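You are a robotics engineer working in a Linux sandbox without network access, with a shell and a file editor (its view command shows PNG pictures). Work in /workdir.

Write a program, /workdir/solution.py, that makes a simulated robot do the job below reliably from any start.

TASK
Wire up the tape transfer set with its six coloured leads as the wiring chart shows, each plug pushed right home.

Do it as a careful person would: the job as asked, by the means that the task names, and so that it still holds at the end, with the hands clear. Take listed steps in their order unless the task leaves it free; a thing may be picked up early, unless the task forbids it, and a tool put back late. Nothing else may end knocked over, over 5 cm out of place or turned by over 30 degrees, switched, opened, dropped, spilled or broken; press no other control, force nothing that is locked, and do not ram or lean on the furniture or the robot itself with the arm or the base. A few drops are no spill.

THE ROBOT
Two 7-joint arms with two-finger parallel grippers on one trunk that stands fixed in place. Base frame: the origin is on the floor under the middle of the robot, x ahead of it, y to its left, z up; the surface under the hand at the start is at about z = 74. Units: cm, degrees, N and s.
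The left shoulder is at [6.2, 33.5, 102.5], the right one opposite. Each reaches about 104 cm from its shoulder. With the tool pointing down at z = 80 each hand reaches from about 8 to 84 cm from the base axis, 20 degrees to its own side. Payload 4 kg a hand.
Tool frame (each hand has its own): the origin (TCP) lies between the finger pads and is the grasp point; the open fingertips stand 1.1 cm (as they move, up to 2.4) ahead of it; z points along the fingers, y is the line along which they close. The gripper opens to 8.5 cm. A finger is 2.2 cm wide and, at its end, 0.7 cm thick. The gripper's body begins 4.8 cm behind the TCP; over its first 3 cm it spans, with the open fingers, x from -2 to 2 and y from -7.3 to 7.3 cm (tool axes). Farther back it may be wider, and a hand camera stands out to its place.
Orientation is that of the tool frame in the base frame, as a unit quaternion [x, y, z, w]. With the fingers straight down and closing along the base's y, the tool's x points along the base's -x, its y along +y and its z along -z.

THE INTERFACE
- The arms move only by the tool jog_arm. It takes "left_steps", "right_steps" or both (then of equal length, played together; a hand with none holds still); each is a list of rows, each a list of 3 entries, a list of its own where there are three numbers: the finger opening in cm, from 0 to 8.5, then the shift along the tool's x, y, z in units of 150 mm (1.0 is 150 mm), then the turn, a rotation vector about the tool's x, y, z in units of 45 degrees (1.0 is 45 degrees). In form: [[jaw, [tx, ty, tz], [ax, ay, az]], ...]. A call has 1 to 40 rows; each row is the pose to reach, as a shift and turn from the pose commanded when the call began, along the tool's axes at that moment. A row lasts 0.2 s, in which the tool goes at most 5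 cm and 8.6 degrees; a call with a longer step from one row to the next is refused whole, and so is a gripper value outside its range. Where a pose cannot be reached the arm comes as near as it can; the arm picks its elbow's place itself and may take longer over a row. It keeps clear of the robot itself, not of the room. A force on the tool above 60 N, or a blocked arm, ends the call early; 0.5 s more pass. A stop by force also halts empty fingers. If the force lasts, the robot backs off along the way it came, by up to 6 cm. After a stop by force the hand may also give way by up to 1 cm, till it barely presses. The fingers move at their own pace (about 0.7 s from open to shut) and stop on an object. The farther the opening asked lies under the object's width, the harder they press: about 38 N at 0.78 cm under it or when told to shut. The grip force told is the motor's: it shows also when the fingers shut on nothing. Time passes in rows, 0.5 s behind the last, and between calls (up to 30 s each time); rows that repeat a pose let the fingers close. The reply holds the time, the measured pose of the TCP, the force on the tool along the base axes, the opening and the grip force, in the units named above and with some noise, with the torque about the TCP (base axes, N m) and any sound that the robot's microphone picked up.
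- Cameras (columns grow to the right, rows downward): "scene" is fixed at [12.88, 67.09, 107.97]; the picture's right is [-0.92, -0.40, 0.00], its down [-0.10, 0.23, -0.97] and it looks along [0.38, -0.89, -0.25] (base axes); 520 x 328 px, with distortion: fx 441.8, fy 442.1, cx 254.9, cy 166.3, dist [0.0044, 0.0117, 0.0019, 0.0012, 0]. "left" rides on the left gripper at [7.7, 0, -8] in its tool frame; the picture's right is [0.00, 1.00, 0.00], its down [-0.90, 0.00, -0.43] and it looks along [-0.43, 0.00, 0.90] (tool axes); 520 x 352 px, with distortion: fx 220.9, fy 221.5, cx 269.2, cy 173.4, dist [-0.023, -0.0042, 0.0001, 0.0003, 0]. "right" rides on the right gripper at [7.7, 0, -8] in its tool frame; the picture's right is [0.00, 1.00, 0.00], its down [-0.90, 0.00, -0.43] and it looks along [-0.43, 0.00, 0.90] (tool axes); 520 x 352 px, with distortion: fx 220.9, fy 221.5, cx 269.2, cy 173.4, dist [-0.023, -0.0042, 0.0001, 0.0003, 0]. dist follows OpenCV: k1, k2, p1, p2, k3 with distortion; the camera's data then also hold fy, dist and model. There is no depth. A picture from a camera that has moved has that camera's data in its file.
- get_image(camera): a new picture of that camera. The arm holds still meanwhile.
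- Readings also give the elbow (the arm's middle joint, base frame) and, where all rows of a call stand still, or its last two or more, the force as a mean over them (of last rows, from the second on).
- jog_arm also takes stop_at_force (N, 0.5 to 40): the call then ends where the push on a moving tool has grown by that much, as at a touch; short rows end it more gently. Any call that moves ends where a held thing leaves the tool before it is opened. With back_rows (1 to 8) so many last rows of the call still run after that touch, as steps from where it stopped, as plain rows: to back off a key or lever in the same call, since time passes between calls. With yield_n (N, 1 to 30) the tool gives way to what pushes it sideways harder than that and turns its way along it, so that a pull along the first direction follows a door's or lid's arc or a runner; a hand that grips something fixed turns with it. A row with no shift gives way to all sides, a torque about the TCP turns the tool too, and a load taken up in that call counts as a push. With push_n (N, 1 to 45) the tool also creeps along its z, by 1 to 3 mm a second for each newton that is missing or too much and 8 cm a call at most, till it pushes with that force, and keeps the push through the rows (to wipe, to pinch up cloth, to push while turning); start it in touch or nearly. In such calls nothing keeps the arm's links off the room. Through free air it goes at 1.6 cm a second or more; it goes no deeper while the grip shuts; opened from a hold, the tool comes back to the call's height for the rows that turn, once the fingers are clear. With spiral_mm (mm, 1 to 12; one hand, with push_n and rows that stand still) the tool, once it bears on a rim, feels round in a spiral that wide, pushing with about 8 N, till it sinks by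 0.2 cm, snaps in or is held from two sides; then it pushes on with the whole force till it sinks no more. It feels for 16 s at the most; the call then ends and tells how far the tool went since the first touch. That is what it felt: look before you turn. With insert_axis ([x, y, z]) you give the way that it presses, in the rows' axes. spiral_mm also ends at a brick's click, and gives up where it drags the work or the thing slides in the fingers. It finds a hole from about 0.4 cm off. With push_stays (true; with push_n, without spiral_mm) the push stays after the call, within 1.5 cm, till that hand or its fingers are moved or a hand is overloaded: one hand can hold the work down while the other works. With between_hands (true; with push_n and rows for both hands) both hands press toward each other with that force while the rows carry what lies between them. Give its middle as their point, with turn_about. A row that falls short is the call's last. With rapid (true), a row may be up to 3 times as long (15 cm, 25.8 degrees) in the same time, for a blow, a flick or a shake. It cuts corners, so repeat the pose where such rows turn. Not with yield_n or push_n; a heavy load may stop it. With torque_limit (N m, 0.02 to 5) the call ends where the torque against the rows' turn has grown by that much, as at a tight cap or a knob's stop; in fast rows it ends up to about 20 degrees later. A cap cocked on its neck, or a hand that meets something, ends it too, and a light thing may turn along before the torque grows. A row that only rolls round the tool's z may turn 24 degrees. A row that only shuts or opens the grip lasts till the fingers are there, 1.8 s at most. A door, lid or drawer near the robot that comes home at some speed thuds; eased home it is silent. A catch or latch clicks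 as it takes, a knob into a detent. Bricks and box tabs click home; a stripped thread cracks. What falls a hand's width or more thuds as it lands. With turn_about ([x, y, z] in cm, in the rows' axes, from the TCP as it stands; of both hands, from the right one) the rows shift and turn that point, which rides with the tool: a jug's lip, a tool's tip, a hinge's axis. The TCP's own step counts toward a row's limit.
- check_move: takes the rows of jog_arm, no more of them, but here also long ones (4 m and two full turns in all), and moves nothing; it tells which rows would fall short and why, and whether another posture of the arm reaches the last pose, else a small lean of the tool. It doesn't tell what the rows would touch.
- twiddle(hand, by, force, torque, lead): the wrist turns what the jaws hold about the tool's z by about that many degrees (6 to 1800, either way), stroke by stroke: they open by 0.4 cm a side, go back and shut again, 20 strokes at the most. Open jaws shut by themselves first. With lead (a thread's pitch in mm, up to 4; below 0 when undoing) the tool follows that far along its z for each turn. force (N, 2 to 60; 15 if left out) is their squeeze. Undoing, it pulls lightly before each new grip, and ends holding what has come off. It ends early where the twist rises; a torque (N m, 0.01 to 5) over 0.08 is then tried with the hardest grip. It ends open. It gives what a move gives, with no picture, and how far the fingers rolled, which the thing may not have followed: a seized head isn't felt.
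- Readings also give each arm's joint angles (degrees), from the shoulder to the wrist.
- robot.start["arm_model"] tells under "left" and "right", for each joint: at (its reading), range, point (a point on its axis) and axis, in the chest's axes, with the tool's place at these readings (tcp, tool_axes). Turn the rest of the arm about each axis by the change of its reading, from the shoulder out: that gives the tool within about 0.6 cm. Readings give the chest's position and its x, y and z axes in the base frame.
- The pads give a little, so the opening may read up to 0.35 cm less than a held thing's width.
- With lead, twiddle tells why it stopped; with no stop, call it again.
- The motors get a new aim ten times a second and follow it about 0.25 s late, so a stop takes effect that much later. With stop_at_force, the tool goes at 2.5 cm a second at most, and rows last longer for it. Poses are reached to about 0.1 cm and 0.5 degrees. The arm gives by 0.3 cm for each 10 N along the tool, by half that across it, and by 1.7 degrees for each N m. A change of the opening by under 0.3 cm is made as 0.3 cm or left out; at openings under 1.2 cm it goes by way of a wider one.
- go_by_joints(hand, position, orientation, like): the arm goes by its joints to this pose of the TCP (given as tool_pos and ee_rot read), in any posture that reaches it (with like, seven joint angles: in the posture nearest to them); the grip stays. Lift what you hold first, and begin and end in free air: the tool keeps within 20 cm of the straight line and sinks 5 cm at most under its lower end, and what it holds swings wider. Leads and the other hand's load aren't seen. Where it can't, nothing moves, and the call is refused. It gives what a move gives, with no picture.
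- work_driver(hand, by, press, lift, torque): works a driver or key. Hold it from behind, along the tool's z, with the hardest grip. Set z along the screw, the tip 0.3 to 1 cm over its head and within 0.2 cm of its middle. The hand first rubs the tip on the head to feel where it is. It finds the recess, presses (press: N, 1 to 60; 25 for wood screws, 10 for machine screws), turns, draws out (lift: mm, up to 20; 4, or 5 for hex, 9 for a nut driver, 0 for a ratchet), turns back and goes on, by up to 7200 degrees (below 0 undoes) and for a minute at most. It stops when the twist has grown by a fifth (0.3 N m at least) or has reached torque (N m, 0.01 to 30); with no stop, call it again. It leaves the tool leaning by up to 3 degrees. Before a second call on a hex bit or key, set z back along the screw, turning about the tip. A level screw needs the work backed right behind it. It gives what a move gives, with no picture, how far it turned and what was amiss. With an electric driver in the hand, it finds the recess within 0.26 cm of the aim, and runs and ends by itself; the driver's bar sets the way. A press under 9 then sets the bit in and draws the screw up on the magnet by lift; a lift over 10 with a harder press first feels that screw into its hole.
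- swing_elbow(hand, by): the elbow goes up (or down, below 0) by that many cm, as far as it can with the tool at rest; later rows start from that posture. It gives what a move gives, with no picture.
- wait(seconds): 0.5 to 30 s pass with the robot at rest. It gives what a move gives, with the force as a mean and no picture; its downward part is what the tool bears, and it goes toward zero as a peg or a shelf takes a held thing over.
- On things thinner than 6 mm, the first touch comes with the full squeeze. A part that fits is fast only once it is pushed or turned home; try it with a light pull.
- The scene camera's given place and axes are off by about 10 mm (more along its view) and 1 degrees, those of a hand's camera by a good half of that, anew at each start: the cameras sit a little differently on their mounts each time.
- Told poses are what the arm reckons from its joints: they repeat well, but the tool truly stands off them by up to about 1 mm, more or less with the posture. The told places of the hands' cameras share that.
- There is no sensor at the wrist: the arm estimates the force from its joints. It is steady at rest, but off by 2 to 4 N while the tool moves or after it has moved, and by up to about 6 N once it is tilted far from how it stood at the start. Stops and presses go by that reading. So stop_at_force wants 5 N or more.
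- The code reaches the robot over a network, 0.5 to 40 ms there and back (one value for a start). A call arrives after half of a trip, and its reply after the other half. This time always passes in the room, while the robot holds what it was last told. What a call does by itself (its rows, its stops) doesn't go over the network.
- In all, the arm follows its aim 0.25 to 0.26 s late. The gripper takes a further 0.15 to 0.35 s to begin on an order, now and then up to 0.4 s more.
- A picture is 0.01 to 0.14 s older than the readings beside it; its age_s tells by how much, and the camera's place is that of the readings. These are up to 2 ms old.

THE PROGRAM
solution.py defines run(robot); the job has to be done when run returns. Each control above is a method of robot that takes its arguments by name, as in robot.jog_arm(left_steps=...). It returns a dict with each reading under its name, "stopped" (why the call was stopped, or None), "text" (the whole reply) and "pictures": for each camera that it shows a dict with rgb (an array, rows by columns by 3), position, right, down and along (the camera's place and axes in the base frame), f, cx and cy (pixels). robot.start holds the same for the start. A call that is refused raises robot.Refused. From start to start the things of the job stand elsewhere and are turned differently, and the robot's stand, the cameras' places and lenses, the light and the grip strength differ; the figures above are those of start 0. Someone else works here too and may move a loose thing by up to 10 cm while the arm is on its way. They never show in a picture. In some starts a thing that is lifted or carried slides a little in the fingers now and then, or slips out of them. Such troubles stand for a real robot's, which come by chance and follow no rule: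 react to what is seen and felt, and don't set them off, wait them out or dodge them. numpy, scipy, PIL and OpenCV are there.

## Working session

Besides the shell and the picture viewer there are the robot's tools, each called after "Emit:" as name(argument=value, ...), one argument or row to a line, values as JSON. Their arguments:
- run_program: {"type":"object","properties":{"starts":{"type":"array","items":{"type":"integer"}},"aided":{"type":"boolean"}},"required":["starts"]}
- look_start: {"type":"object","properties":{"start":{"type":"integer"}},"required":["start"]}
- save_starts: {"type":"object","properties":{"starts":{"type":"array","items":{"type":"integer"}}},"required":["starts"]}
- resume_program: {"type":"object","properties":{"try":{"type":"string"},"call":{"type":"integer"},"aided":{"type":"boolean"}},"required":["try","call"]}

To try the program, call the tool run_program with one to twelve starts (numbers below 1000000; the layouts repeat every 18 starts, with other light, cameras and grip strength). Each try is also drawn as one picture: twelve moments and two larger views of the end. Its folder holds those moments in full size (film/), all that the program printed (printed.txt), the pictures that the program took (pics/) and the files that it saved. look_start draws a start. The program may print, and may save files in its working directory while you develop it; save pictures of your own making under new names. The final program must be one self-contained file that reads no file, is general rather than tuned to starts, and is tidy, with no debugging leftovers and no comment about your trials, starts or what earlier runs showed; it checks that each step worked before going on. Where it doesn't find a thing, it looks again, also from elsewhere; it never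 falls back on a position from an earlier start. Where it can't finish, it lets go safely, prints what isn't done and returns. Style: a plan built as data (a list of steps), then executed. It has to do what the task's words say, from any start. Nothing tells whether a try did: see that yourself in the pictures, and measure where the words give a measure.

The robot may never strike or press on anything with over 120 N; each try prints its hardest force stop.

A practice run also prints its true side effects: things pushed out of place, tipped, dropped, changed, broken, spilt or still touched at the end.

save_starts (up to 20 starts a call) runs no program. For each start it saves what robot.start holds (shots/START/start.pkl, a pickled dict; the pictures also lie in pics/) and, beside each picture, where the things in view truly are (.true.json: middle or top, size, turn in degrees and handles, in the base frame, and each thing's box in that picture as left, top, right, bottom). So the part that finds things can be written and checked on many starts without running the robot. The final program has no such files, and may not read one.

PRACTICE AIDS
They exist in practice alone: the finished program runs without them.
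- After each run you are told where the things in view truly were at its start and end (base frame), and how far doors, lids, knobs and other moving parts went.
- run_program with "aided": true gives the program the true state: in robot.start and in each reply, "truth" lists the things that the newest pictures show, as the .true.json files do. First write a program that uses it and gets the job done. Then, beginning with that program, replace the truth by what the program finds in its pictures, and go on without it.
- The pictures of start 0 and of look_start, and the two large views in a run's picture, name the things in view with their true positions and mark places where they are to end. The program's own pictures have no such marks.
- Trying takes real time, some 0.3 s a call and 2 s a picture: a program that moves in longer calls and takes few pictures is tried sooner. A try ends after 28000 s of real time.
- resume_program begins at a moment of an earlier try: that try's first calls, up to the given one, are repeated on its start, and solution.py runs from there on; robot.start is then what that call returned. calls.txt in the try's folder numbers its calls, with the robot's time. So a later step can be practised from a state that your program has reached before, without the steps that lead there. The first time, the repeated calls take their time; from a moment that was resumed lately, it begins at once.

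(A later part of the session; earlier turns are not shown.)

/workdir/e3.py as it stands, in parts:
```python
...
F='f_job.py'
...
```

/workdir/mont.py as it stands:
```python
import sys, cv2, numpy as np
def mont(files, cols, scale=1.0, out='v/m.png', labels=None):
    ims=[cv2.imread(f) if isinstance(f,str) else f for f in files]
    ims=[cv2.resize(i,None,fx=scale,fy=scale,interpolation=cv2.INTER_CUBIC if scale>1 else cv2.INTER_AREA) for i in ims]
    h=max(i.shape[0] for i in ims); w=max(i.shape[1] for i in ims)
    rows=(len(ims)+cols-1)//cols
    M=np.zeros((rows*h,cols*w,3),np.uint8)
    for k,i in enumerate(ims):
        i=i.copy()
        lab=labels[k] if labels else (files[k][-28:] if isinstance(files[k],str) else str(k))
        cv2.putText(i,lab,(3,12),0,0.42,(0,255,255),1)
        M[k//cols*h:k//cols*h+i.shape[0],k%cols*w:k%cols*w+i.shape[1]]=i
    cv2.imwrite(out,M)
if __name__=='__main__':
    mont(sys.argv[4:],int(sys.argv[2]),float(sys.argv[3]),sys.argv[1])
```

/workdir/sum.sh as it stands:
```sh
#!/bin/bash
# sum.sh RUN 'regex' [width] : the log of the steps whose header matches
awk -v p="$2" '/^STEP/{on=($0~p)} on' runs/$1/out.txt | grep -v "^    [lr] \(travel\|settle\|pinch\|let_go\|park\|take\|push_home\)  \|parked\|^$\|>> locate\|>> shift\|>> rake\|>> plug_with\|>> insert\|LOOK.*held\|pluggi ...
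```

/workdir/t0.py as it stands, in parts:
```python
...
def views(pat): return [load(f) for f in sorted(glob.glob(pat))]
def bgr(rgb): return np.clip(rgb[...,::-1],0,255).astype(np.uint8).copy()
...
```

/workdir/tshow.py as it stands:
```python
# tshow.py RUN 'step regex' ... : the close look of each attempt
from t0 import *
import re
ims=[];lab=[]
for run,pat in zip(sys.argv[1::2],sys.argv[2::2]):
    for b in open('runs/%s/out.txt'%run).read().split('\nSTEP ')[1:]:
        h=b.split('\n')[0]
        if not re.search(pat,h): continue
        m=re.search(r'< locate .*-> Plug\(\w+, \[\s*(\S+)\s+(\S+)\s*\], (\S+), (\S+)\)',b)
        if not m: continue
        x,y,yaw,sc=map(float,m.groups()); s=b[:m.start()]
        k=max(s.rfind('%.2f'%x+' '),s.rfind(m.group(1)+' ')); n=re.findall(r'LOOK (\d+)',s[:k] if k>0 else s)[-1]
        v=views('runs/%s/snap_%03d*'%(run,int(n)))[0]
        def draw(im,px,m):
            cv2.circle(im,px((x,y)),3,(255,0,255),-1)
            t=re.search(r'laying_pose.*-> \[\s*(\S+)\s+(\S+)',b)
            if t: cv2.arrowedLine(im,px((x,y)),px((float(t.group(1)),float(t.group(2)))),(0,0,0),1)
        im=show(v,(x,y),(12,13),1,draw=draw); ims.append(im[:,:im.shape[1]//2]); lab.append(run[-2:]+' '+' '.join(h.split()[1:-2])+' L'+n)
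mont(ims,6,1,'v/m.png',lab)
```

Emit:
run_program(
  starts=[400,401,402,405,411,413,409,407,408,416,415,412],
  aided=true,
)

```text
start 400: the program ran to its end; ended at 941 s after 632 calls; force stops 0; side effects: none; picture: runs/024_start400/film.png
truly, at the start (base frame, cm): yellow lead middle [44.0, -11.8, 74.3]; yellow plug middle [43.0, 12.3, 74.6], turned 2.0 degrees; yellow plug middle [44.9, -36.0, 74.6], turned -178.0 degrees; white lead middle [33.4, -9.9, 74.3]; white plug middle [30.0, 14.0, 74.6], turned 8.0 degrees; white plug middle [36.6, -33.8, 74.6], turned -172.0 degrees; red lead middle [35.5, -2.5, 74.3]; red plug middle [31.9, 21.3, 74.6], turned 8.0 degrees; red plug middle [39.0, -26.4, 74.6], turned -172.0 degrees; grey lead middle [50.1, -21.2, 74.3]; grey plug middle [51.0, 2.9, 74.5], turned -2.0 degrees; grey plug middle [49.3, -45.3, 74.5], turned 178.0 degrees; green lead middle [30.7, -25.2, 74.2]; green plug middle [26.4, -1.2, 74.5], turned 10.0 degrees; green plug middle [35.1, -49.2, 74.5], turned -170.0 degrees; blue lead middle [41.9, -19.9, 74.2]
truly, at the end (base frame, cm): yellow lead middle [43.3, 4.3, 75.9]; yellow plug middle [55.1, 13.1, 78.0], turned -90.0 degrees; yellow plug middle [55.1, 0.5, 78.0], turned -89.0 degrees; white lead middle [42.6, 4.0, 76.1]; white plug middle [55.1, 9.7, 78.0], turned -91.0 degrees; white plug middle [55.0, -2.9, 78.0], turned -89.0 degrees; red lead middle [42.6, -0.8, 75.9]; red plug middle [55.1, 6.3, 78.0], turned -90.0 degrees; red plug middle [55.1, -6.3, 78.0], turned -90.0 degrees; grey lead middle [43.6, -20.4, 75.7]; grey plug middle [55.1, -10.5, 78.0], turned -90.0 degrees; grey plug middle [55.1, -27.5, 78.0], turned -90.0 degrees;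 green lead middle [43.2, -22.7, 75.9]; green plug middle [55.4, -14.5, 78.0], turned -90.0 degrees; green plug middle [55.4, -32.5, 78.0], turned -90.0 degrees; blue lead middle [43.8, -30.3, 75.8]

start 401: the program ran to its end; ended at 1212 s after 792 calls; force stops 0; side effects: none; picture: runs/024_start401/film.png
truly, at the start (base frame, cm): yellow lead middle [43.2, -14.3, 74.6]; yellow plug middle [45.5, 9.6, 74.6], turned -2.0 degrees; yellow plug middle [41.1, -38.3, 74.6], turned -175.0 degrees; white lead middle [26.3, -14.5, 74.3]; white plug middle [21.1, 9.1, 74.6], turned 12.0 degrees; white plug middle [31.4, -38.1, 74.6], turned -168.0 degrees; red lead middle [33.7, -7.5, 74.3]; red plug middle [35.6, 16.5, 74.6], turned -5.0 degrees; red plug middle [31.7, -31.6, 74.6], turned 175.0 degrees; grey lead middle [43.5, -21.5, 74.3]; grey plug middle [43.1, 2.6, 74.5], turned 0.0 degrees; grey plug middle [45.9, -45.1, 74.6], turned -163.0 degrees; green lead middle [32.1, -28.1, 74.2]; green plug middle [25.6, -4.6, 74.5], turned 16.0 degrees; green plug middle [38.7, -51.5, 74.5], turned -164.0 degrees; blue lead middle [41.1, -28.6, 74.3]
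truly, at the end (base frame, cm): yellow lead middle [38.3, -0.8, 75.8]; yellow plug middle [50.1, 8.1, 78.0], turned -90.0 degrees; yellow plug middle [50.0, -4.5, 78.0], turned -89.0 degrees; white lead middle [37.6, -1.0, 76.1]; white plug middle [50.1, 4.7, 78.0], turned -90.0 degrees; white plug middle [50.0, -7.9, 78.0], turned -90.0 degrees; red lead middle [37.6, -5.6, 75.9]; red plug middle [50.1, 1.3, 78.0], turned -90.0 degrees; red plug middle [50.1, -11.3, 78.0], turned -90.0 degrees; grey lead middle [38.7, -25.3, 75.7]; grey plug middle [50.1, -15.5, 78.0], turned -90.0 degrees; grey plug middle [50.1, -32.5, 78.0], turned -90.0 degrees; green lead middle [38.6, -27.3, 75.7]; green plug middle [50.3, -19.5, 78.0], turned -90.0 degrees; green plug middle [50.4, -37.5, 78.0], turned -90.0 degrees; blue lead middle [39.9, -33.7, 75.9]

start 402: the program ran to its end; ended at 946 s after 622 calls; force stops 0; side effects: none; picture: runs/024_start402/film.png
truly, at the start (base frame, cm): yellow lead middle [54.2, 6.6, 74.3]; yellow plug middle [59.1, 30.3, 74.6], turned -12.0 degrees; yellow plug middle [49.1, -17.0, 74.6], turned 168.0 degrees; white lead middle [33.1, -6.2, 74.3]; white plug middle [33.0, 18.0, 74.6], turned 0.0 degrees; white plug middle [32.9, -30.3, 74.6], turned 180.0 degrees; red lead middle [41.6, -3.0, 74.3]; red plug middle [40.5, 21.1, 74.6], turned 3.0 degrees; red plug middle [42.7, -27.2, 74.6], turned -177.0 degrees; grey lead middle [58.0, -4.4, 74.3]; grey plug middle [58.2, 19.7, 74.7], turned -2.0 degrees; grey plug middle [58.4, -28.5, 74.5], turned -179.0 degrees; green lead middle [40.3, -17.3, 74.2]; green plug middle [39.2, 7.1, 74.5], turned 3.0 degrees; green plug middle [41.4, -41.6, 74.5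], turned -177.0 degrees; blue lead middle [46.6, -18.8, 74.2]
truly, at the end (base frame, cm): yellow lead middle [47.8, 11.6, 75.8]; yellow plug middle [60.1, 18.1, 78.0], turned -90.0 degrees; yellow plug middle [60.0, 5.5, 78.0], turned -89.0 degrees; white lead middle [47.6, 8.8, 76.0]; white plug middle [60.1, 14.7, 78.0], turned -90.0 degrees; white plug middle [60.1, 2.1, 78.0], turned -90.0 degrees; red lead middle [47.6, 4.4, 75.9]; red plug middle [60.0, 11.3, 78.0], turned -90.0 degrees; red plug middle [60.1, -1.3, 78.0], turned -90.0 degrees; grey lead middle [48.7, -15.6, 75.7]; grey plug middle [60.1, -5.5, 78.0], turned -90.0 degrees; grey plug middle [60.1, -22.5, 78.0], turned -90.0 degrees; green lead middle [48.2, -18.0, 75.9]; green plug middle [60.3, -9.5, 78.0], turned -90.0 degrees; green plug middle [60.4, -27.5, 78.0], turned -90.0 degrees; blue lead middle [48.9, -25.4, 75.9]

start 405: the program ran to its end; ended at 1297 s after 805 calls; force stops 0; side effects: none; picture: runs/024_start405/film.png
truly, at the start (base frame, cm): yellow lead middle [52.2, -8.4, 74.3]; yellow plug middle [50.7, 15.7, 74.6], turned 4.0 degrees; yellow plug middle [53.8, -32.5, 74.6], turned -175.0 degrees; white lead middle [41.1, -13.7, 74.3]; white plug middle [38.3, 10.3, 74.6], turned 8.0 degrees; white plug middle [44.7, -37.6, 74.6], turned -165.0 degrees; red lead middle [44.7, -7.0, 74.3]; red plug middle [41.1, 16.9, 74.6], turned 9.0 degrees; red plug middle [48.2, -30.9, 74.6], turned -171.0 degrees; grey lead middle [61.3, -16.8, 74.3]; grey plug middle [60.6, 7.3, 74.5], turned 2.0 degrees; grey plug middle [62.0, -40.9, 74.5], turned -178.0 degrees; green lead middle [43.9, -21.5, 74.2]; green plug middle [40.5, 2.7, 74.5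], turned 9.0 degrees; green plug middle [46.6, -45.7, 74.5], turned -175.0 degrees; blue lead middle [53.5, -21.2, 74.2]
truly, at the end (base frame, cm): yellow lead middle [53.1, -0.6, 75.9]; yellow plug middle [65.1, 8.1, 78.0], turned -90.0 degrees; yellow plug middle [65.1, -4.5, 78.0], turned -90.0 degrees; white lead middle [52.6, -1.3, 76.1]; white plug middle [65.1, 4.7, 78.0], turned -90.0 degrees; white plug middle [65.1, -7.9, 78.0], turned -90.0 degrees; red lead middle [52.8, -3.6, 75.9]; red plug middle [65.1, 1.4, 78.0], turned -91.0 degrees; red plug middle [65.0, -11.3, 78.0], turned -90.0 degrees; grey lead middle [53.6, -25.5, 75.7]; grey plug middle [65.1, -15.5, 78.0], turned -90.0 degrees; grey plug middle [65.1, -32.5, 78.0], turned -90.0 degrees; green lead middle [53.1, -27.9, 75.9]; green plug middle [65.3, -19.5, 78.0], turned -90.0 degrees; green plug middle [65.4, -37.5, 78.0], turned -90.0 degrees; blue lead middle [53.9, -35.8, 75.9]

start 411: the program ran to its end; ended at 988 s after 660 calls; force stops 0; side effects: none; picture: runs/024_start411/film.png
truly, at the start (base frame, cm): yellow lead middle [43.1, 11.0, 74.3]; yellow plug middle [42.3, 34.8, 74.6], turned -11.0 degrees; yellow plug middle [45.3, -12.6, 74.6], turned 173.0 degrees; white lead middle [34.2, -6.9, 74.3]; white plug middle [28.1, 16.5, 74.6], turned 14.0 degrees; white plug middle [40.1, -30.3, 74.6], turned -166.0 degrees; red lead middle [43.9, 11.2, 74.4]; red plug middle [49.6, 34.6, 74.6], turned -13.0 degrees; red plug middle [38.6, -12.3, 74.6], turned 169.0 degrees; grey lead middle [52.0, -12.1, 74.3]; grey plug middle [52.9, 11.9, 74.8], turned -6.0 degrees; grey plug middle [52.7, -36.2, 74.5], turned -180.0 degrees; green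 lead middle [28.8, 3.7, 74.2]; green plug middle [25.7, 27.8, 74.5], turned 7.0 degrees; green plug middle [32.0, -20.4, 74.5], turned -173.0 degrees; blue lead middle [53.2, 2.9, 74.2]
truly, at the end (base frame, cm): yellow lead middle [42.8, 16.2, 76.1]; yellow plug middle [55.1, 23.1, 78.0], turned -91.0 degrees; yellow plug middle [55.1, 10.5, 78.0], turned -90.0 degrees; white lead middle [42.6, 13.8, 75.9]; white plug middle [55.1, 19.7, 78.0], turned -91.0 degrees; white plug middle [55.1, 7.1, 78.0], turned -89.0 degrees; red lead middle [42.6, 10.0, 75.8]; red plug middle [55.0, 16.3, 78.0], turned -90.0 degrees; red plug middle [55.1, 3.7, 78.0], turned -90.0 degrees; grey lead middle [43.6, -10.6, 75.7]; grey plug middle [55.1, -0.5, 78.0], turned -90.0 degrees; grey plug middle [55.1, -17.5, 78.0], turned -90.0 degrees; green lead middle [43.2, -12.6, 75.9]; green plug middle [55.3, -4.5, 78.0], turned -90.0 degrees; green plug middle [55.3, -22.5, 78.0], turned -90.0 degrees; blue lead middle [43.9, -20.2, 75.9]

start 413: the program ran to its end; ended at 1423 s after 921 calls; force stops 0; side effects: none; picture: runs/024_start413/film.png
truly, at the start (base frame, cm): yellow lead middle [45.1, -10.6, 74.3]; yellow plug middle [42.7, 13.4, 74.6], turned 5.0 degrees; yellow plug middle [48.7, -34.5, 74.6], turned -167.0 degrees; white lead middle [27.8, -19.8, 74.3]; white plug middle [29.1, 4.3, 74.6], turned -3.0 degrees; white plug middle [26.4, -43.9, 74.6], turned 177.0 degrees; red lead middle [35.7, -3.9, 74.3]; red plug middle [32.9, 20.0, 74.6], turned 2.0 degrees; red plug middle [38.4, -27.9, 74.6], turned -173.0 degrees; grey lead middle [51.6, -18.8, 74.3]; grey plug middle [49.8, 5.3, 74.5], turned 4.0 degrees; grey plug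 middle [53.3, -42.8, 74.5], turned -176.0 degrees; green lead middle [34.5, -13.2, 74.3]; green plug middle [37.8, 10.7, 74.5], turned -18.0 degrees; green plug middle [34.1, -37.5, 74.5], turned 180.0 degrees; blue lead middle [44.8, -30.1, 74.2]
truly, at the end (base frame, cm): yellow lead middle [47.1, -5.3, 76.6]; yellow plug middle [55.1, 8.1, 78.0], turned -89.0 degrees; yellow plug middle [55.1, -4.5, 78.0], turned -89.0 degrees; white lead middle [45.2, -6.7, 76.2]; white plug middle [55.1, 4.7, 78.0], turned -90.0 degrees; white plug middle [55.1, -7.9, 78.0], turned -90.0 degrees; red lead middle [42.8, -5.7, 75.5]; red plug middle [55.1, 1.3, 78.0], turned -91.0 degrees; red plug middle [55.1, -11.3, 78.0], turned -90.0 degrees; grey lead middle [43.8, -26.1, 75.8]; grey plug middle [55.1, -15.5, 78.0], turned -90.0 degrees; grey plug middle [55.1, -32.5, 78.0], turned -89.0 degrees; green lead middle [44.3, -24.9, 75.9]; green plug middle [55.3, -19.5, 78.0], turned 89.0 degrees; green plug middle [55.3, -37.5, 78.0], turned 90.0 degrees; blue lead middle [43.9, -35.6, 75.8]

start 409: the program ran to its end; ended at 1190 s after 787 calls; force stops 0; side effects: none; picture: runs/024_start409/film.png
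truly, at the start (base frame, cm): yellow lead middle [47.4, -0.7, 74.3]; yellow plug middle [47.2, 23.4, 74.6], turned 1.0 degrees; yellow plug middle [50.8, -24.3, 74.6], turned -158.0 degrees; white lead middle [33.1, -3.7, 74.3]; white plug middle [30.8, 20.3, 74.6], turned 5.0 degrees; white plug middle [35.2, -27.8, 74.6], turned -175.0 degrees; red lead middle [38.4, -3.1, 74.3]; red plug middle [38.3, 21.0, 74.6], turned 0.0 degrees; red plug middle [38.4, -27.3, 74.6], turned -180.0 degrees; grey lead middle [48.6, -9.2, 74.3]; grey plug middle [49.8, 14.5, 74.5], turned -7.0 degrees; grey plug middle [46.7, -32.9, 74.5], turned 170.0 degrees; green lead middle [32.9, -18.0, 74.2]; green plug middle [31.5, 6.3, 74.5], turned 3.0 degrees; green plug middle [34.3, -42.3, 74.5], turned -177.0 degrees; blue lead middle [50.7, -19.0, 74.4]
truly, at the end (base frame, cm): yellow lead middle [44.6, 7.0, 75.8]; yellow plug middle [55.0, 18.1, 78.0], turned -90.0 degrees; yellow plug middle [55.0, 5.5, 78.0], turned -89.0 degrees; white lead middle [42.6, 8.4, 76.1]; white plug middle [55.1, 14.7, 78.0], turned -91.0 degrees; white plug middle [55.1, 2.1, 78.0], turned -90.0 degrees; red lead middle [42.8, 5.0, 75.7]; red plug middle [55.1, 11.3, 78.0], turned -91.0 degrees; red plug middle [55.1, -1.3, 78.0], turned -90.0 degrees; grey lead middle [45.8, -18.9, 75.9]; grey plug middle [55.1, -5.5, 78.0], turned -90.0 degrees; grey plug middle [55.1, -22.5, 78.0], turned -89.0 degrees; green lead middle [43.9, -20.8, 75.7]; green plug middle [55.4, -9.5, 78.0], turned -90.0 degrees; green plug middle [55.3, -27.5, 78.0], turned -90.0 degrees; blue lead middle [45.2, -22.2, 75.9]

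start 407: the program ran to its end; ended at 1521 s after 918 calls; force stops 0; side effects: none; picture: runs/024_start407/film.png
truly, at the start (base frame, cm): yellow lead middle [47.7, -15.9, 74.3]; yellow plug middle [46.3, 8.2, 74.6], turned 3.0 degrees; yellow plug middle [48.9, -40.0, 74.6], turned -177.0 degrees; white lead middle [33.2, -7.5, 74.3]; white plug middle [35.2, 16.6, 74.6], turned -5.0 degrees; white plug middle [31.1, -31.5, 74.6], turned 175.0 degrees; red lead middle [42.7, -19.9, 74.3]; red plug middle [41.9, 4.2, 74.6], turned 2.0 degrees; red plug middle [43.5, -44.1, 74.6], turned -178.0 degrees; grey lead middle [56.5, -18.1, 74.3]; grey plug middle [57.8, 5.9, 74.5], turned -1.0 degrees; grey plug middle [54.8, -42.1, 74.5], turned 175.0 degrees; green lead middle [35.0, -28.9, 74.2]; green plug middle [36.9, -4.6, 74.5], turned -4.0 degrees; green plug middle [33.1, -53.1, 74.5], turned 175.0 degrees; blue lead middle [58.9, -28.5, 74.2]
truly, at the end (base frame, cm): yellow lead middle [48.4, -0.6, 75.9]; yellow plug middle [60.1, 8.1, 78.0], turned -90.0 degrees; yellow plug middle [60.1, -4.5, 78.0], turned -90.0 degrees; white lead middle [47.7, -0.8, 76.1]; white plug middle [60.1, 4.7, 78.0], turned -91.0 degrees; white plug middle [60.1, -7.9, 78.0], turned -90.0 degrees; red lead middle [47.6, -5.0, 75.9]; red plug middle [60.1, 1.3, 78.0], turned -90.0 degrees; red plug middle [60.2, -11.3, 78.0], turned -90.0 degrees; grey lead middle [48.7, -25.6, 75.7]; grey plug middle [60.1, -15.5, 78.0], turned -90.0 degrees; grey plug middle [60.1, -32.5, 78.0], turned -90.0 degrees; green lead middle [48.2, -27.5, 75.9]; green plug middle [60.4, -19.5, 78.0], turned -90.0 degrees; green plug middle [60.4, -37.5, 78.0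], turned -90.0 degrees; blue lead middle [48.9, -35.6, 75.8]

start 408: the program ran to its end; ended at 1127 s after 758 calls; force stops 0; side effects: none; picture: runs/024_start408/film.png
truly, at the start (base frame, cm): yellow lead middle [47.8, 11.4, 74.3]; yellow plug middle [46.7, 35.5, 74.6], turned 2.0 degrees; yellow plug middle [48.6, -12.7, 74.6], turned -178.0 degrees; white lead middle [31.8, 7.0, 74.5]; white plug middle [35.9, 30.3, 74.6], turned -6.0 degrees; white plug middle [19.3, -11.9, 74.7], turned 119.0 degrees; red lead middle [28.3, 13.6, 74.3]; red plug middle [31.6, 37.6, 74.6], turned -8.0 degrees; red plug middle [24.8, -10.3, 74.6], turned 172.0 degrees; grey lead middle [44.0, 3.8, 74.4]; grey plug middle [48.9, 27.4, 74.6], turned -15.0 degrees; grey plug middle [39.1, -19.7, 74.6], turned 167.0 degrees; green lead middle [29.5, -8.9, 74.2]; green plug middle [29.4, 15.4, 74.5], turned -3.0 degrees; green plug middle [32.2, -33.0, 74.5], turned -175.0 degrees; blue lead middle [39.6, -9.6, 74.2]
truly, at the end (base frame, cm): yellow lead middle [40.2, 15.6, 76.6]; yellow plug middle [50.0, 28.0, 78.0], turned -87.0 degrees; yellow plug middle [50.1, 15.5, 78.0], turned -89.0 degrees; white lead middle [39.7, 13.7, 76.2]; white plug middle [50.0, 24.7, 78.0], turned -91.0 degrees; white plug middle [50.1, 12.1, 78.0], turned -89.0 degrees; red lead middle [39.2, 10.7, 75.9]; red plug middle [50.1, 21.3, 78.0], turned -90.0 degrees; red plug middle [50.0, 8.7, 78.0], turned -89.0 degrees; grey lead middle [40.6, 0.3, 76.8]; grey plug middle [50.1, -12.5, 78.0], turned 90.0 degrees; grey plug middle [50.1, 4.5, 78.0], turned 90.0 degrees; green lead middle [38.1, -8.1, 75.7]; green plug middle [50.3, 0.5, 78.0], turned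 -90.0 degrees; green plug middle [50.3, -17.5, 78.0], turned -90.0 degrees; blue lead middle [38.9, -15.6, 75.7]

start 416: the program ran to its end; ended at 1501 s after 1000 calls; force stops 0; side effects: none; picture: runs/024_start416/film.png
truly, at the start (base frame, cm): yellow lead middle [52.7, -2.6, 74.3]; yellow plug middle [54.6, 21.5, 74.6], turned -3.0 degrees; yellow plug middle [48.9, -26.4, 74.6], turned 166.0 degrees; white lead middle [32.5, -4.8, 74.3]; white plug middle [34.2, 19.3, 74.6], turned -4.0 degrees; white plug middle [30.5, -28.9, 74.6], turned 176.0 degrees; red lead middle [47.9, 0.1, 74.3]; red plug middle [48.6, 24.2, 74.6], turned -2.0 degrees; red plug middle [47.0, -24.0, 74.6], turned 178.0 degrees; grey lead middle [54.0, -13.8, 74.3]; grey plug middle [55.4, 10.3, 74.7], turned -1.0 degrees; grey plug middle [52.4, -37.9, 74.5], turned 177.0 degrees; green lead middle [39.9, -0.1, 74.2]; green plug middle [40.4, 24.2, 74.5], turned -1.0 degrees; green plug middle [39.4, -24.4, 74.5], turned 179.0 degrees; blue lead middle [43.3, -10.6, 74.2]
truly, at the end (base frame, cm): yellow lead middle [43.6, 9.0, 75.8]; yellow plug middle [55.1, 18.1, 78.0], turned -90.0 degrees; yellow plug middle [55.1, 5.5, 78.0], turned -89.0 degrees; white lead middle [42.8, 7.1, 75.9]; white plug middle [55.1, 14.7, 78.0], turned -90.0 degrees; white plug middle [55.1, 2.1, 78.0], turned -89.0 degrees; red lead middle [42.8, 5.3, 76.2]; red plug middle [55.1, 11.3, 78.0], turned 90.0 degrees; red plug middle [55.1, -1.3, 78.0], turned 90.0 degrees; grey lead middle [43.4, -14.5, 76.0]; grey plug middle [55.1, -5.5, 78.0], turned -90.0 degrees; grey plug middle [55.1, -22.5, 78.0], turned -90.0 degrees; green lead middle [43.0, -18.3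, 76.1]; green plug middle [55.3, -9.5, 78.0], turned 90.0 degrees; green plug middle [55.3, -27.5, 78.0], turned 90.0 degrees; blue lead middle [43.9, -25.4, 75.8]

start 415: the program ran to its end; ended at 1106 s after 741 calls; force stops 0; side effects: none; picture: runs/024_start415/film.png
truly, at the start (base frame, cm): yellow lead middle [38.2, 6.3, 74.3]; yellow plug middle [36.1, 30.3, 74.6], turned 5.0 degrees; yellow plug middle [40.2, -17.8, 74.6], turned -175.0 degrees; white lead middle [26.6, -3.8, 74.4]; white plug middle [24.5, 20.0, 74.6], turned 2.0 degrees; white plug middle [35.5, -25.3, 74.6], turned -139.0 degrees; red lead middle [36.5, -4.6, 74.3]; red plug middle [34.4, 19.5, 74.6], turned 4.0 degrees; red plug middle [38.1, -28.6, 74.6], turned -176.0 degrees; grey lead middle [46.2, -17.4, 74.3]; grey plug middle [46.6, 6.7, 74.5], turned -1.0 degrees; grey plug middle [45.8, -41.5, 74.5], turned 179.0 degrees; green lead middle [26.4, -18.3, 74.2]; green plug middle [27.0, 6.1, 74.5], turned -1.0 degrees; green plug middle [25.8, -42.6, 74.5], turned 179.0 degrees; blue lead middle [34.8, -13.6, 74.3]
truly, at the end (base frame, cm): yellow lead middle [38.1, 10.5, 75.7]; yellow plug middle [50.1, 18.1, 78.0], turned -91.0 degrees; yellow plug middle [50.1, 5.5, 78.0], turned -90.0 degrees; white lead middle [37.6, 8.9, 75.9]; white plug middle [50.0, 14.7, 78.0], turned -89.0 degrees; white plug middle [50.1, 2.1, 78.0], turned -90.0 degrees; red lead middle [38.6, 2.1, 75.6]; red plug middle [50.1, 11.3, 78.0], turned -90.0 degrees; red plug middle [50.1, -1.3, 78.0], turned -89.0 degrees; grey lead middle [38.4, -15.5, 75.6]; grey plug middle [50.0, -5.5, 78.0], turned -90.0 degrees; grey plug middle [50.1, -22.5, 78.0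], turned -90.0 degrees; green lead middle [38.1, -17.7, 75.9]; green plug middle [50.3, -9.5, 78.0], turned -90.0 degrees; green plug middle [50.3, -27.5, 78.0], turned -90.0 degrees; blue lead middle [38.9, -25.5, 75.9]

start 412: the program ran to its end; ended at 2006 s after 1283 calls; force stops 0; side effects: none; picture: runs/024_start412/film.png
truly, at the start (base frame, cm): yellow lead middle [43.8, 11.9, 74.3]; yellow plug middle [41.4, 35.9, 74.6], turned 2.0 degrees; yellow plug middle [44.9, -12.1, 74.6], turned -180.0 degrees; white lead middle [40.7, 3.1, 74.3]; white plug middle [43.1, 27.0, 74.7], turned -3.0 degrees; white plug middle [37.0, -20.8, 74.6], turned 173.0 degrees; red lead middle [41.3, 14.3, 74.3]; red plug middle [46.2, 37.8, 74.6], turned -5.0 degrees; red plug middle [36.4, -9.2, 74.6], turned 168.0 degrees; grey lead middle [49.0, 5.1, 74.3]; grey plug middle [46.9, 29.0, 74.6], turned 11.0 degrees; grey plug middle [49.0, -19.0, 74.5], turned 179.0 degrees; green lead middle [32.6, -10.0, 74.2]; green plug middle [31.6, 14.3, 74.5], turned 2.0 degrees; green plug middle [33.7, -34.3, 74.5], turned -178.0 degrees; blue lead middle [47.1, 12.9, 74.3]
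truly, at the end (base frame, cm): yellow lead middle [46.0, 15.5, 76.5]; yellow plug middle [55.1, 28.1, 78.0], turned -89.0 degrees; yellow plug middle [55.1, 15.4, 78.0], turned -88.0 degrees; white lead middle [43.8, 14.5, 75.7]; white plug middle [55.1, 24.7, 78.0], turned -90.0 degrees; white plug middle [55.0, 12.1, 77.9], turned -89.0 degrees; red lead middle [45.1, 12.8, 75.8]; red plug middle [55.0, 21.4, 78.0], turned -92.0 degrees; red plug middle [55.1, 8.7, 77.9], turned -88.0 degrees; grey lead middle [46.4, -0.6, 77.0]; grey plug middle [55.1, -12.5, 78.0], turned -90.0 degrees; grey plug middle [55.0, 4.4, 78.0], turned -86.0 degrees; green lead middle [43.6, -6.9, 75.4]; green plug middle [55.3, 0.5, 78.0], turned -90.0 degrees; green plug middle [55.3, -17.5, 78.0], turned -90.0 degrees; blue lead middle [43.9, -15.5, 75.9]
```

```bash
cd /workdir; cat runs/024*/printed.txt | sort | uniq -c | cut -c1-150 | head; python3 shifts.py 024 | cut -c1-460
```

```text
401 blue left 0:(-11,-34,101)c 1:(-11,-34,101)cB- 2:(-11,-34,101)cC+ 3:(-16,-28,99)cB+ 4:(-20,-26,103)nP+
401 grey right 0:(-12,-61,-65)c 1:(-13,-61,-78)nP+PUSH- 2:(-14,-60,-70)nF+
402 pull_aside grey 0:(-3,-47,-88)n 1:(-3,-47,-89)nRake 2:(-14,-45,-105)cB+ 3:(-10,-68,-91)nB+ 4:(-10,-77,-92)
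402 draw_out yellow 0:(-2,12,77)n 1:(-2,12,77)nRake 2:(-13,12,90)
405 pull_aside grey 0:(-4,-49,-88)n 1:(-4,-49,-89)nRake 2:(-13,-49,-88)cB+ 3:(-9,-74,-88)
405 blue left 0:(-12,-30,78)n 1:(-12,-30,78)nB+ 2:(-15,-26,60)nB+ 3:(-18,-22,60)nP+
405 grey left 0:(-8,-26,88)n 1:(-8,-26,89)nB+ 2:(-14,-24,62)nB+ 3:(-14,-27,59)nB+ 4:(-18,-22,74)nP+
407 pull_aside grey 0:(-7,-50,-94)c 1:NoneTugF 2:NoneTugT 3:(-7,-44,-87)mC+ 4:(-7,-76,-78)
407 draw_out blue 0:(-4,-32,86)n 1:(-4,-32,86)nRake 2:(-12,-32,83)
407 blue left 0:(-12,-32,83)c 1:(-12,-32,83)mTugT 2:(-12,-37,86)cTugF 3:(-12,-37,87)cB+ 4:(-19,-32,60)nB+ 5:(-21,-28,62)nB+ 6:(-18,-29,47)nP+
408 pull_aside grey 0:(-12,-48,-105)cB+ 1:(-12,-71,-89)nB+ 2:(-13,-67,-105)nB+ 3:(-14,-72,-106)
408 draw_out yellow 0:(-5,7,90)n 1:(-5,7,90)nRake 2:(-13,7,92)
408 yellow right 0:(-3,-35,-65)m 1:(-3,-35,-65)mC+ 2:(-9,-26,-59)cB+ 3:(-5,-27,-42)nP+
408 grey left 0:(-14,-15,-35)c 1:(-14,-15,-33)cB+ 2:(-17,-43,-39)cB+ 3:(-23,-38,-46)nP+
409 yellow left 0:(-9,-3,88)c 1:(-9,-3,88)cAim- 2:(-9,-3,88)cC+ 3:(-11,-0,90)nP+
409 blue left 0:(-13,-20,95)m 1:(-13,-20,96)mC- 2:(-13,-20,96)mTugT 3:(-18,-26,102)mSlide 4:(-20,-19,147)cP+PUSH- 5:(-21,-17,119)cB+ 6:(-24,-18,119)nP+
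411 pull_aside grey 0:(-4,-59,-90)n 1:(-4,-59,-90)nRake 2:(-13,-59,-98)nB+ 3:(-13,-77,-99)
411 pull_aside blue 0:(-1,-44,-85)n 1:(-1,-44,-85)nRake 2:(-11,-45,-86)cB+ 3:(-8,-69,-87)nB+ 4:(-17,-75,-103)
412 yellow right 0:(-12,-38,-84)c 1:(-12,-38,-84)cB+ 2:(-8,-38,-81)cB- 3:NoneTugF 4:(-8,-38,-75)cP+PUSH- 5:(-8,-38,-64)cC+ 6:(-10,-36,-58)cB+ 7:(-8,-34,-43)cC+ 8:(-7,-32,-36)nP+
412 blue left 0:(-14,-10,50)nP+PUSH- 1:(-2,-32,-3)nC- 2:(-2,-31,-17)mRake 3:(-3,-31,-28)nTugF 4:(-2,-30,-20)nRake 5:(-3,-29,-16)cRake 6:(-4,-29,-17)mTugT 7:(-10,-25,-8)cB- 8:(-9,-24,-2)cC+ 9:(-18,-22,2)nP+
412 grey right 0:(-14,-17,29)m 1:(-14,-18,32)mTugT 2:(-14,-18,37)mRake 3:(-14,-17,34)mTugT 4:(-14,-18,-158)mAim- 5:(-14,-18,160)mRake 6:(-15,-18,-149)mTugT 7:(-15,-18,-149)mAim- 8:(-15,-18,-155)mRake 9:(-15,-19,-127)cP- 10:(-15,-19,-132)cSlide 11:(-17,-22,-126)cB+ 12:(-23,-22,-134)nP+PUSH- 13:(-23,-22,-102)nF+
413 pull_aside grey 0:(-3,-51,90)m 1:(-3,-51,94)mRake 2:(-3,-51,100)mTugT 3:(-4,-44,-80)nC+ 4:(-9,-47,-76)nB+ 5:(-8,-75,-77)
413 red right 0:(-17,-36,-69)c 1:(-17,-36,-69)cB+ 2:(-23,-35,-75)cB+ 3:(-20,-34,-65)nP+
415 grey left 0:(-11,-29,100)c 1:(-11,-29,99)cAim- 2:(-11,-29,99)cC+ 3:(-17,-29,89)nP+
415 green right 0:(-25,-63,-99)n 1:(-25,-63,-99)nB+ 2:(-25,-60,-78)nB+ 3:(-27,-58,-78)nB+ 4:(-27,-56,-70)nC+ 5:(-24,-56,-60)nP+
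416 pull_aside grey 0:(-4,-56,-93)n 1:(-4,-56,-93)nRake 2:(-14,-55,-108)cB+ 3:(-9,-71,-94)
416 draw_out yellow 0:(-2,3,86)n 1:(-2,3,86)nRake 2:(-12,4,88)
416 red left 0:(-13,6,88)c 1:(-13,6,88)cB- 2:(-14,6,85)cC+ 3:(-17,-0,96)nP+
416 draw_out grey 0:(-3,-23,81)n 1:(-3,-23,84)nRake 2:(-13,-23,92)
416 blue left 0:(-14,-29,92)m 1:(-14,-29,92)mSlide 2:(-18,-29,101)nP+
416 grey right 0:(-11,-64,-75)nP+PUSH- 1:(-11,-64,-74)nF+PUSH- 2:(-11,-63,-73)nB+ 3:(-10,-59,-58)nP+PUSH- 4:(-10,-59,-56)nF+PUSH- 5:(-11,-59,-55)nB+ 6:(-14,-61,-69)nP+
416 green right 0:(-21,-65,-88)nP+PUSH- 1:(-21,-64,-76)nB+ 2:(-23,-63,-87)nP+
416 blue right 0:(-15,-68,-67)nP+PUSH- 1:(-16,-66,-65)nF+
```

```bash
cd /workdir && cat pushes2.py held.py | cut -c1-260; python3 pushes2.py 024 | cut -c1-220 | tail -40
```

```text
import re,glob,sys,numpy as np
np.set_printoptions(precision=2,suppress=True,linewidth=200)
num=lambda s:np.array(s.split(),float)
R={}
for d in sorted(sum((glob.glob('runs/%s*'%a) for a in sys.argv[1:]),[])):
    for b in open(d+'/out.txt').read().split('\nSTEP ')[1:]:
        m=re.search(r'   push_home \[\w+, \[(.*?)\], \S+\] -> (\w+)',b)
        if not m: continue
        col=b.split()[1]; f=num(m.group(1)); ok=m.group(2)=='True'
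        rows=[(num(a)+num(e)-f,num(F)) for a,e,F in re.findall(r'[lr] push_home \w* *\[(.*?)\] e \[(.*?)\] F \[(.*?)\]',b)]
        P=np.array([r[0] for r in rows]); F=np.array([r[1] for r in rows]); Fx=-(F[:,0]-F[0,0])
        k=np.argmax(Fx>4) if (Fx>4).any() else len(Fx)-1
        R.setdefault((col,ok),[]).append([P[k,0],P[k,1],P[k,2],P[max(k-1,0),1],P[max(k-1,0),2],P[-1,0],Fx.max(),len(Fx)])
        if not ok: print(d[5:],col,b.split()[2],np.array(R[col,ok][-1]))
for k in sorted(R):
    if k[1]: A=np.array(R[k]); print(k,len(A),'mean',A.mean(0),'\n    min',A.min(0),'\n    max',A.max(0))
from t0 import *
import re
R=[]
for d in sorted(glob.glob('runs/%s*'%sys.argv[1])):
    if d[-2:] in sys.argv[2:]: continue
    for b in open(d+'/out.txt').read().split('\nSTEP ')[1:]:
        m=re.search(r'LOOK (\d+) held',b)
        if not m: continue
        h=b.split('\n')[0].split(); col,end=h[1:3]; ok=bool(re.search(r'push_home.*True',b))
        v=views(d+'/snap_%03d*'%int(m.group(1)))[0]
        o=v.bench.origin; true=Bench(round((o[0]-1.43)/5)*5+1.43,round((o[1]-3.1)/5)*5+3.1,0)
        T=[t for t in v.truth if t['name']==col+' plug' and np.linalg.norm(np.array(t['centre'])-v.tool_position)<4]
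        if not T: continue
        t=T[0]; c=true.from_base(np.array(t['centre']))-true.socket(socket_of(col,end)); yaw=near_angle(t['yaw']+90,0); s=PLUGS[col]
        tip=c[1]+np.sin(np.radians(yaw))*(s.length/2+s.nose)
        R.append((col,ok,c[0]+s.length/2+s.nose+.5,c[1],c[2],yaw,t.get('tilt') or 0,tip))
        if not ok or abs(tip)>.17 or abs(c[2])>.17: print(v.tag,col,end,'ok' if ok else 'BAD',np.array(R[-1][2:]))
for col in PLUGS:
    A=np.array([r[2:] for r in R if r[0]==col and r[1]])
    if len(A): print(col,len(A),A.mean(0),A.std(0))
024_start401 grey right [-0.02 -0.03  0.01 -0.06  0.01 -0.   29.4   9.  ]
024_start409 blue left [ 0.36 -0.01 -0.03 -0.   -0.02  1.48 32.6  14.  ]
024_start412 yellow right [ 0.41  0.09 -0.07  0.06 -0.05  0.56 33.   13.  ]
024_start412 blue left [ 0.18  0.02  0.03 -0.06  0.02  0.71 30.7  12.  ]
024_start412 grey right [ 0.57  0.09  0.1   0.04  0.1   0.66 36.4  12.  ]
024_start416 grey right [ 0.15 -0.03 -0.09 -0.01 -0.07  0.17 34.6  10.  ]
024_start416 green right [ 0.21  0.01 -0.05 -0.05  0.02  2.22 26.5  15.  ]
024_start416 blue right [ 0.26 -0.03  0.02 -0.03  0.04  0.26 35.8  10.  ]
024_start416 grey right [ 0.25 -0.06 -0.04 -0.05 -0.03  0.26 35.3  11.  ]
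024_start416 grey right [ 0.12  0.   -0.03  0.01  0.01  0.14 31.6  10.  ]
024_start416 grey right [ 0.24 -0.02 -0.05 -0.03 -0.03  0.26 32.4   9.  ]
('blue', True) 24 mean [ 0.28 -0.   -0.03 -0.01 -0.03  0.88 11.42  6.96] 
    min [-0.02 -0.11 -0.08 -0.11 -0.07  0.64  7.4   6.  ] 
    max [ 0.59  0.08  0.06  0.05  0.05  1.15 20.5   9.  ]
('green', True) 24 mean [ 0.58  0.02 -0.01  0.03 -0.    1.42 16.68 10.33] 
    min [ 0.32 -0.07 -0.04 -0.08 -0.07  1.2   7.8   8.  ] 
    max [ 0.95  0.15  0.03  0.09  0.06  1.69 26.   13.  ]
('grey', True) 24 mean [ 0.3  -0.    0.01 -0.01  0.01  0.96 14.44  7.88] 
    min [ 0.05 -0.1  -0.03 -0.1  -0.04  0.7   7.4   6.  ] 
    max [ 0.98  0.1   0.05  0.05  0.04  1.52 23.1  12.  ]
('red', True) 24 mean [ 0.35  0.03  0.02  0.02  0.01  0.93 13.53  7.71] 
    min [ 0.13 -0.06 -0.02 -0.06 -0.03  0.74  7.    6.  ] 
    max [ 0.62  0.11  0.09  0.14  0.07  1.16 20.7  10.  ]
('white', True) 24 mean [ 0.37  0.02  0.02  0.02  0.01  0.96 12.72  7.67] 
    min [ 0.18 -0.1  -0.05 -0.07 -0.05  0.74  6.8   6.  ] 
    max [ 0.58  0.13  0.06  0.14  0.07  1.21 20.3  10.  ]
('yellow', True) 24 mean [ 0.39  0.03  0.02  0.03  0.01  0.95 12.2   7.46] 
    min [ 0.21 -0.07 -0.02 -0.1  -0.04  0.79  6.8   6.  ] 
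    max [ 0.61  0.13  0.11  0.15  0.11  1.12 21.2  10.  ]
```

```bash
cd /workdir && python3 held.py 024 | cut -c1-160; cat > hshow.py <<'E'
# hshow.py RUN n RUN n ... : the held plug before its socket, enlarged
from t0 import *
ims=[];lab=[]
for run,n in zip(sys.argv[1::2],sys.argv[2::2]):
    v=views('runs/%s/snap_%03d*'%(run,int(n)))[0]; im=v.picture['rgb'][130:260,205:335]
    ims.append(cv2.resize(bgr(255*(im/255)**.7),None,fx=2.4,fy=2.4,interpolation=cv2.INTER_CUBIC)); lab.append(v.tag)
mont(ims,5,1,'v/m.png',lab)
E
```

```text
401_071_held white right ok [ 0.17 -0.1   0.1  -2.   90.   -0.18]
401_125_held grey right BAD [ 0.12 -0.1   0.1  -1.   90.   -0.14]
402_068_held white right ok [-0.03  0.2   0.    0.   90.    0.2 ]
412_082_held yellow right BAD [ -0.33  -0.1    0.4   10.   104.     0.3 ]
412_166_held blue right ok [-0.18 -0.2   0.1   0.   90.   -0.2 ]
412_229_held grey right BAD [-0.38 -0.1   0.3  -1.   78.   -0.14]
416_069_held white right ok [-0.23 -0.2   0.    0.   90.   -0.2 ]
416_115_held grey right BAD [-0.08 -0.2   0.   -1.   90.   -0.24]
416_119_held green right BAD [  0.02  -0.2    0.   179.    90.    -0.15]
416_127_held grey right BAD [-0.18 -0.2   0.1   0.   89.   -0.2 ]
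416_134_held grey right BAD [-0.08 -0.1   0.   -1.   90.   -0.14]
416_149_held grey right BAD [-0.28 -0.2   0.   -1.   89.   -0.24]
416_156_held grey right ok [-0.18 -0.2  -0.1   0.   90.   -0.2 ]
yellow 24 [ 0.04 -0.    0.   -0.08 89.96 -0.01] [0.08 0.07 0.05 0.28 0.2  0.08]
white 24 [ 0.01  0.01  0.02 -0.17 90.12  0.  ] [0.12 0.08 0.05 0.47 0.83 0.09]
red 24 [  0.04  -0.01   0.   -15.08  90.08  -0.02] [ 0.11  0.07  0.04 49.73  0.4   0.07]
green 24 [ 0.29 -0.    0.   -0.08 90.21 -0.  ] [ 0.09  0.08  0.04 73.28  0.5   0.08]
grey 24 [ -0.04  -0.     0.01 -14.96  89.92  -0.  ] [ 0.2   0.08  0.06 49.77  0.4   0.09]
blue 2 [-0.08 -0.1   0.05  0.   90.   -0.1 ] [0.1  0.1  0.05 0.   0.   0.1 ]
```

```bash
cd /workdir && cat > pushes3.py <<'E'
import re,glob,sys,numpy as np
np.set_printoptions(precision=2,suppress=True,linewidth=200)
num=lambda s:np.array(s.split(),float)
R={}
for d in sorted(sum((glob.glob('runs/%s*'%a) for a in sys.argv[1:]),[])):
    for b in open(d+'/out.txt').read().split('\nSTEP ')[1:]:
        m=re.search(r'   push_home \[\w+, \[(.*?)\], (\S+)\] -> (\w+)',b)
        if not m: continue
        col=b.split()[1]; f=num(m.group(1)); ok=m.group(3)=='True'; nose=float(m.group(2))
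        rows=[(num(a)+num(e)-f,num(F)) for a,e,F in re.findall(r'[lr] push_home \w* *\[(.*?)\] e \[(.*?)\] F \[(.*?)\]',b)]
        P=np.array([r[0] for r in rows])[:,0]; F=np.array([r[1] for r in rows]); Fx=-(F[:,0]-F[0,0])
        at=[P[np.argmax(Fx>t)]-nose if (Fx>t).any() else np.nan for t in (7,10,14,20)]
        if ok: R.setdefault(col,[]).append(at)
        else: print(d[5:],col,b.split()[2],np.array(at),'end %.2f'%(P[-1]-nose),'side',F[-1,1:])
for k in sorted(R): A=np.array(R[k]); print(k,len(A),'min',np.nanmin(A,0),'p5',np.nanpercentile(A,5,axis=0),'med',np.nanmedian(A,0),'n',np.isfinite(A).sum(0))
E
python3 pushes3.py 017 022 024 2>/dev/null| cut -c1-200;  ./sum.sh 024_start412 'blue left n=0' | grep "plug_with\|lay_down\|let_go" | cut -c1-330; awk '/^STEP/{on=($0~/blue left n=0/)} on' runs/024_start412/out.txt | grep " push_home" | cut -c1-150
```

```text
017_start208 white left [-0.5 -0.5 -0.5 -0.5] end 0.70 side [ 0.  -0.1]
017_start208 grey right [0.23 0.37  nan  nan] end 0.56 side [-1.   1.9]
017_start208 grey right [-0.28 -0.29 -0.09 -0.07] end 0.08 side [1.  4.5]
017_start208 grey right [0.05 0.07 0.08 0.36] end 0.41 side [-0.2  5.2]
017_start208 grey right [-0.1  -0.09 -0.09  0.22] end 0.70 side [0.6 3.3]
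017_start23 green right [-0.87 -0.78 -0.43 -0.31] end -0.24 side [2.8 2.7]
017_start30 grey right [-0.23 -0.18 -0.16 -0.1 ] end 0.13 side [-0.4  3.5]
022_start307 green right [-1.19 -1.19 -1.18 -1.17] end -1.13 side [-0.2  0. ]
024_start401 grey right [-0.92 -0.91 -0.91 -0.91] end -0.90 side [-1.   2.7]
024_start409 blue left [-0.53 -0.35 -0.33 -0.32] end 0.58 side [-0.7 -3.1]
024_start412 yellow right [-0.49 -0.49 -0.49 -0.45] end -0.34 side [-1.9  3.7]
024_start412 blue left [-0.72 -0.6  -0.55 -0.48] end -0.19 side [4.3 2.7]
024_start412 grey right [-0.26 -0.26 -0.25 -0.26] end -0.24 side [4.1 4.7]
024_start416 grey right [-0.75 -0.75 -0.73 -0.75] end -0.73 side [0.9 8.9]
024_start416 green right [-1.19 -1.19 -1.17 -1.15] end 0.82 side [-0. -1.]
024_start416 blue right [-0.64 -0.65 -0.64 -0.63] end -0.64 side [1.2 6.1]
024_start416 grey right [-0.66 -0.66 -0.66 -0.64] end -0.64 side [3.2 9.6]
024_start416 grey right [-0.77 -0.76 -0.75 -0.76] end -0.76 side [0.7 5.8]
024_start416 grey right [-0.66 -0.66 -0.66 -0.66] end -0.64 side [-0.3  7.2]
blue 71 min [-0.9  -0.87 -0.66 -0.52] p5 [-0.71 -0.71 -0.58 -0.51] med [-0.46 -0.41 -0.4  -0.46] n [69 44 14  2]
green 72 min [-1.26 -1.26 -0.65 -0.6 ] p5 [-0.95 -0.7  -0.61 -0.54] med [-0.51 -0.44 -0.41 -0.4 ] n [72 62 42 18]
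grey 70 min [-0.74 -0.72 -0.62 -0.52] p5 [-0.72 -0.67 -0.59 -0.49] med [-0.57 -0.47 -0.37 -0.33] n [70 64 38 11]
red 72 min [-0.67 -0.57 -0.51 -0.31] p5 [-0.61 -0.52 -0.47 -0.29] med [-0.38 -0.34 -0.33 -0.19] n [68 56 32  4]
white 72 min [-0.62 -0.56 -0.48 -0.41] p5 [-0.54 -0.49 -0.41 -0.38] med [-0.39 -0.35 -0.28 -0.05] n [68 55 24  6]
yellow 72 min [-0.65 -0.61 -0.53 -0.45] p5 [-0.58 -0.53 -0.52 -0.42] med [-0.42 -0.35 -0.29 -0.27] n [69 55 29  6]
 l plug_with [-3.88 -31.3 82.35 0. 8. 0. ] e [-0. 0.03 -0.03 0.23 0.14 -0.02] F [0.2 0.7 -1. ] w 1.71 q t 830.5
 l plug_with [-3.38 -31.3 80.15 0. 8. 0. ] e [0.04 0.01 -0.05 0.23 0.14 -0.02] F [0.9 1.7 -0.1] w 1.71 q t 831.8
 l plug_with [-3.88 -31.3 80.15 0. 8. 0. ] e [1.62 0.05 -0.08 0.1 1.52 -0.24] F [23.4 -7. -9.6] w 1.68 q t 848.5
 l plug_with FAIL [-14.6 -10.9 78.58 49.53 8. 0. ] e [7.68 -20.37 3.92 -49.41 0.26 -0.01] F [-0.5 0.1 0.6] w 0.0 q [32 45 -19 85 27 48 118] stopped in row 5 (left hand): 
 < plug_with [Grip(left, [-14.6 -10.9 76.53 49.53 8. 0. ], 2.65, 1.65, 0.80), blue, left] -> None
    l push_home  [ -2.78 -31.3   80.15   0.     8.     0.  ] e [-0.09 -0.    0.    0.12  0.14 -0.01] F [-0.7  0.4  0.7] w 1.71 q   t 833.2
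    l push_home  [ -2.53 -31.3   80.15  -0.08   7.9    0.01] e [-0.26 -0.06  0.02  0.32 -0.11  0.09] F [-4.1  2.   1.3] w 1.71 q   t 834.3
    l push_home  [ -2.28 -31.29  80.19  -0.25   8.05  -0.06] e [-0.42  0.01 -0.01 -0.07 -0.14  0.32] F [-7.9  3.2  2.6] w 1.71 q   t 835.5
    l push_home  [ -2.03 -31.25  80.27  -0.03   8.11  -0.24] e [-0.62 -0.03 -0.07  0.03 -0.66  0.24] F [-10.5   2.    2. ] w 1.71 q   t 836.6
    l push_home  [ -1.78 -31.24  80.34  -0.03   8.49  -0.24] e [-0.8  -0.01 -0.14 -0.07 -0.93  0.48] F [-12.    2.3   1.4] w 1.71 q   t 837.7
    l push_home  [ -1.53 -31.22  80.38   0.04   8.8   -0.41] e [-1.02 -0.01 -0.2  -0.38 -1.11  0.31] F [-14.6   2.5   1.8] w 1.71 q   t 838.9
    l push_home  [ -1.28 -31.2   80.44   0.28   9.02  -0.34] e [-1.25 -0.07 -0.25 -0.37 -1.34  0.58] F [-17.7   4.    1.9] w 1.71 q   t 840.0
    l push_home  [ -1.03 -31.13  80.5    0.35   9.24  -0.51] e [-1.44 -0.15 -0.32 -0.45 -1.79  0.63] F [-20.7   3.5   0.9] w 1.71 q   t 841.2
    l push_home  [ -0.78 -31.08  80.53   0.42   9.62  -0.59] e [-1.68 -0.2  -0.35 -0.53 -2.29  0.6 ] F [-24.4   4.    2. ] w 1.71 q   t 842.3
    l push_home  [ -0.53 -31.01  80.59   0.49  10.09  -0.6 ] e [-1.66 -0.27 -0.45 -0.82 -2.06  0.74] F [-23.8   1.9   0.5] w 1.71 q   t 843.5
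    l push_home  [ -0.28 -31.    80.61   0.72  10.07  -0.69] e [-1.9  -0.27 -0.47 -0.83 -2.16  0.7 ] F [-28.3   3.3   3.1] w 1.68 q   t 844.6
    l push_home  [ -0.03 -30.95  80.7    0.8   10.13  -0.7 ] e [-2.14 -0.33 -0.56 -0.79 -2.34  0.81] F [-31.4   4.3   2.7] w 1.68 q   t 845.8
   push_home [left, [ -2.88 -31.3   80.15   0.     8.     0.  ], 0.90] -> False
```

```bash
cd /workdir && python3 hshow.py 024_start412 82 024_start412 $(awk '/^STEP/{on=($0~/blue left n=0/)} on' runs/024_start412/out.txt | grep -o "LOOK [0-9]* held" | cut -d' ' -f2) 024_start412 229 024_start409 $(awk '/^STEP/{on=($0~/blue left n=4/)} on' runs/024_start409/out.txt | grep -o "LOOK [0-9]* held" | cut -d' ' -f2) 024_start416 119 && cp v/m.png v/a.png && python3 tshow.py 024_start412 'plug_in (blue left|grey right|yellow right)'
```

```text
(no output)
```

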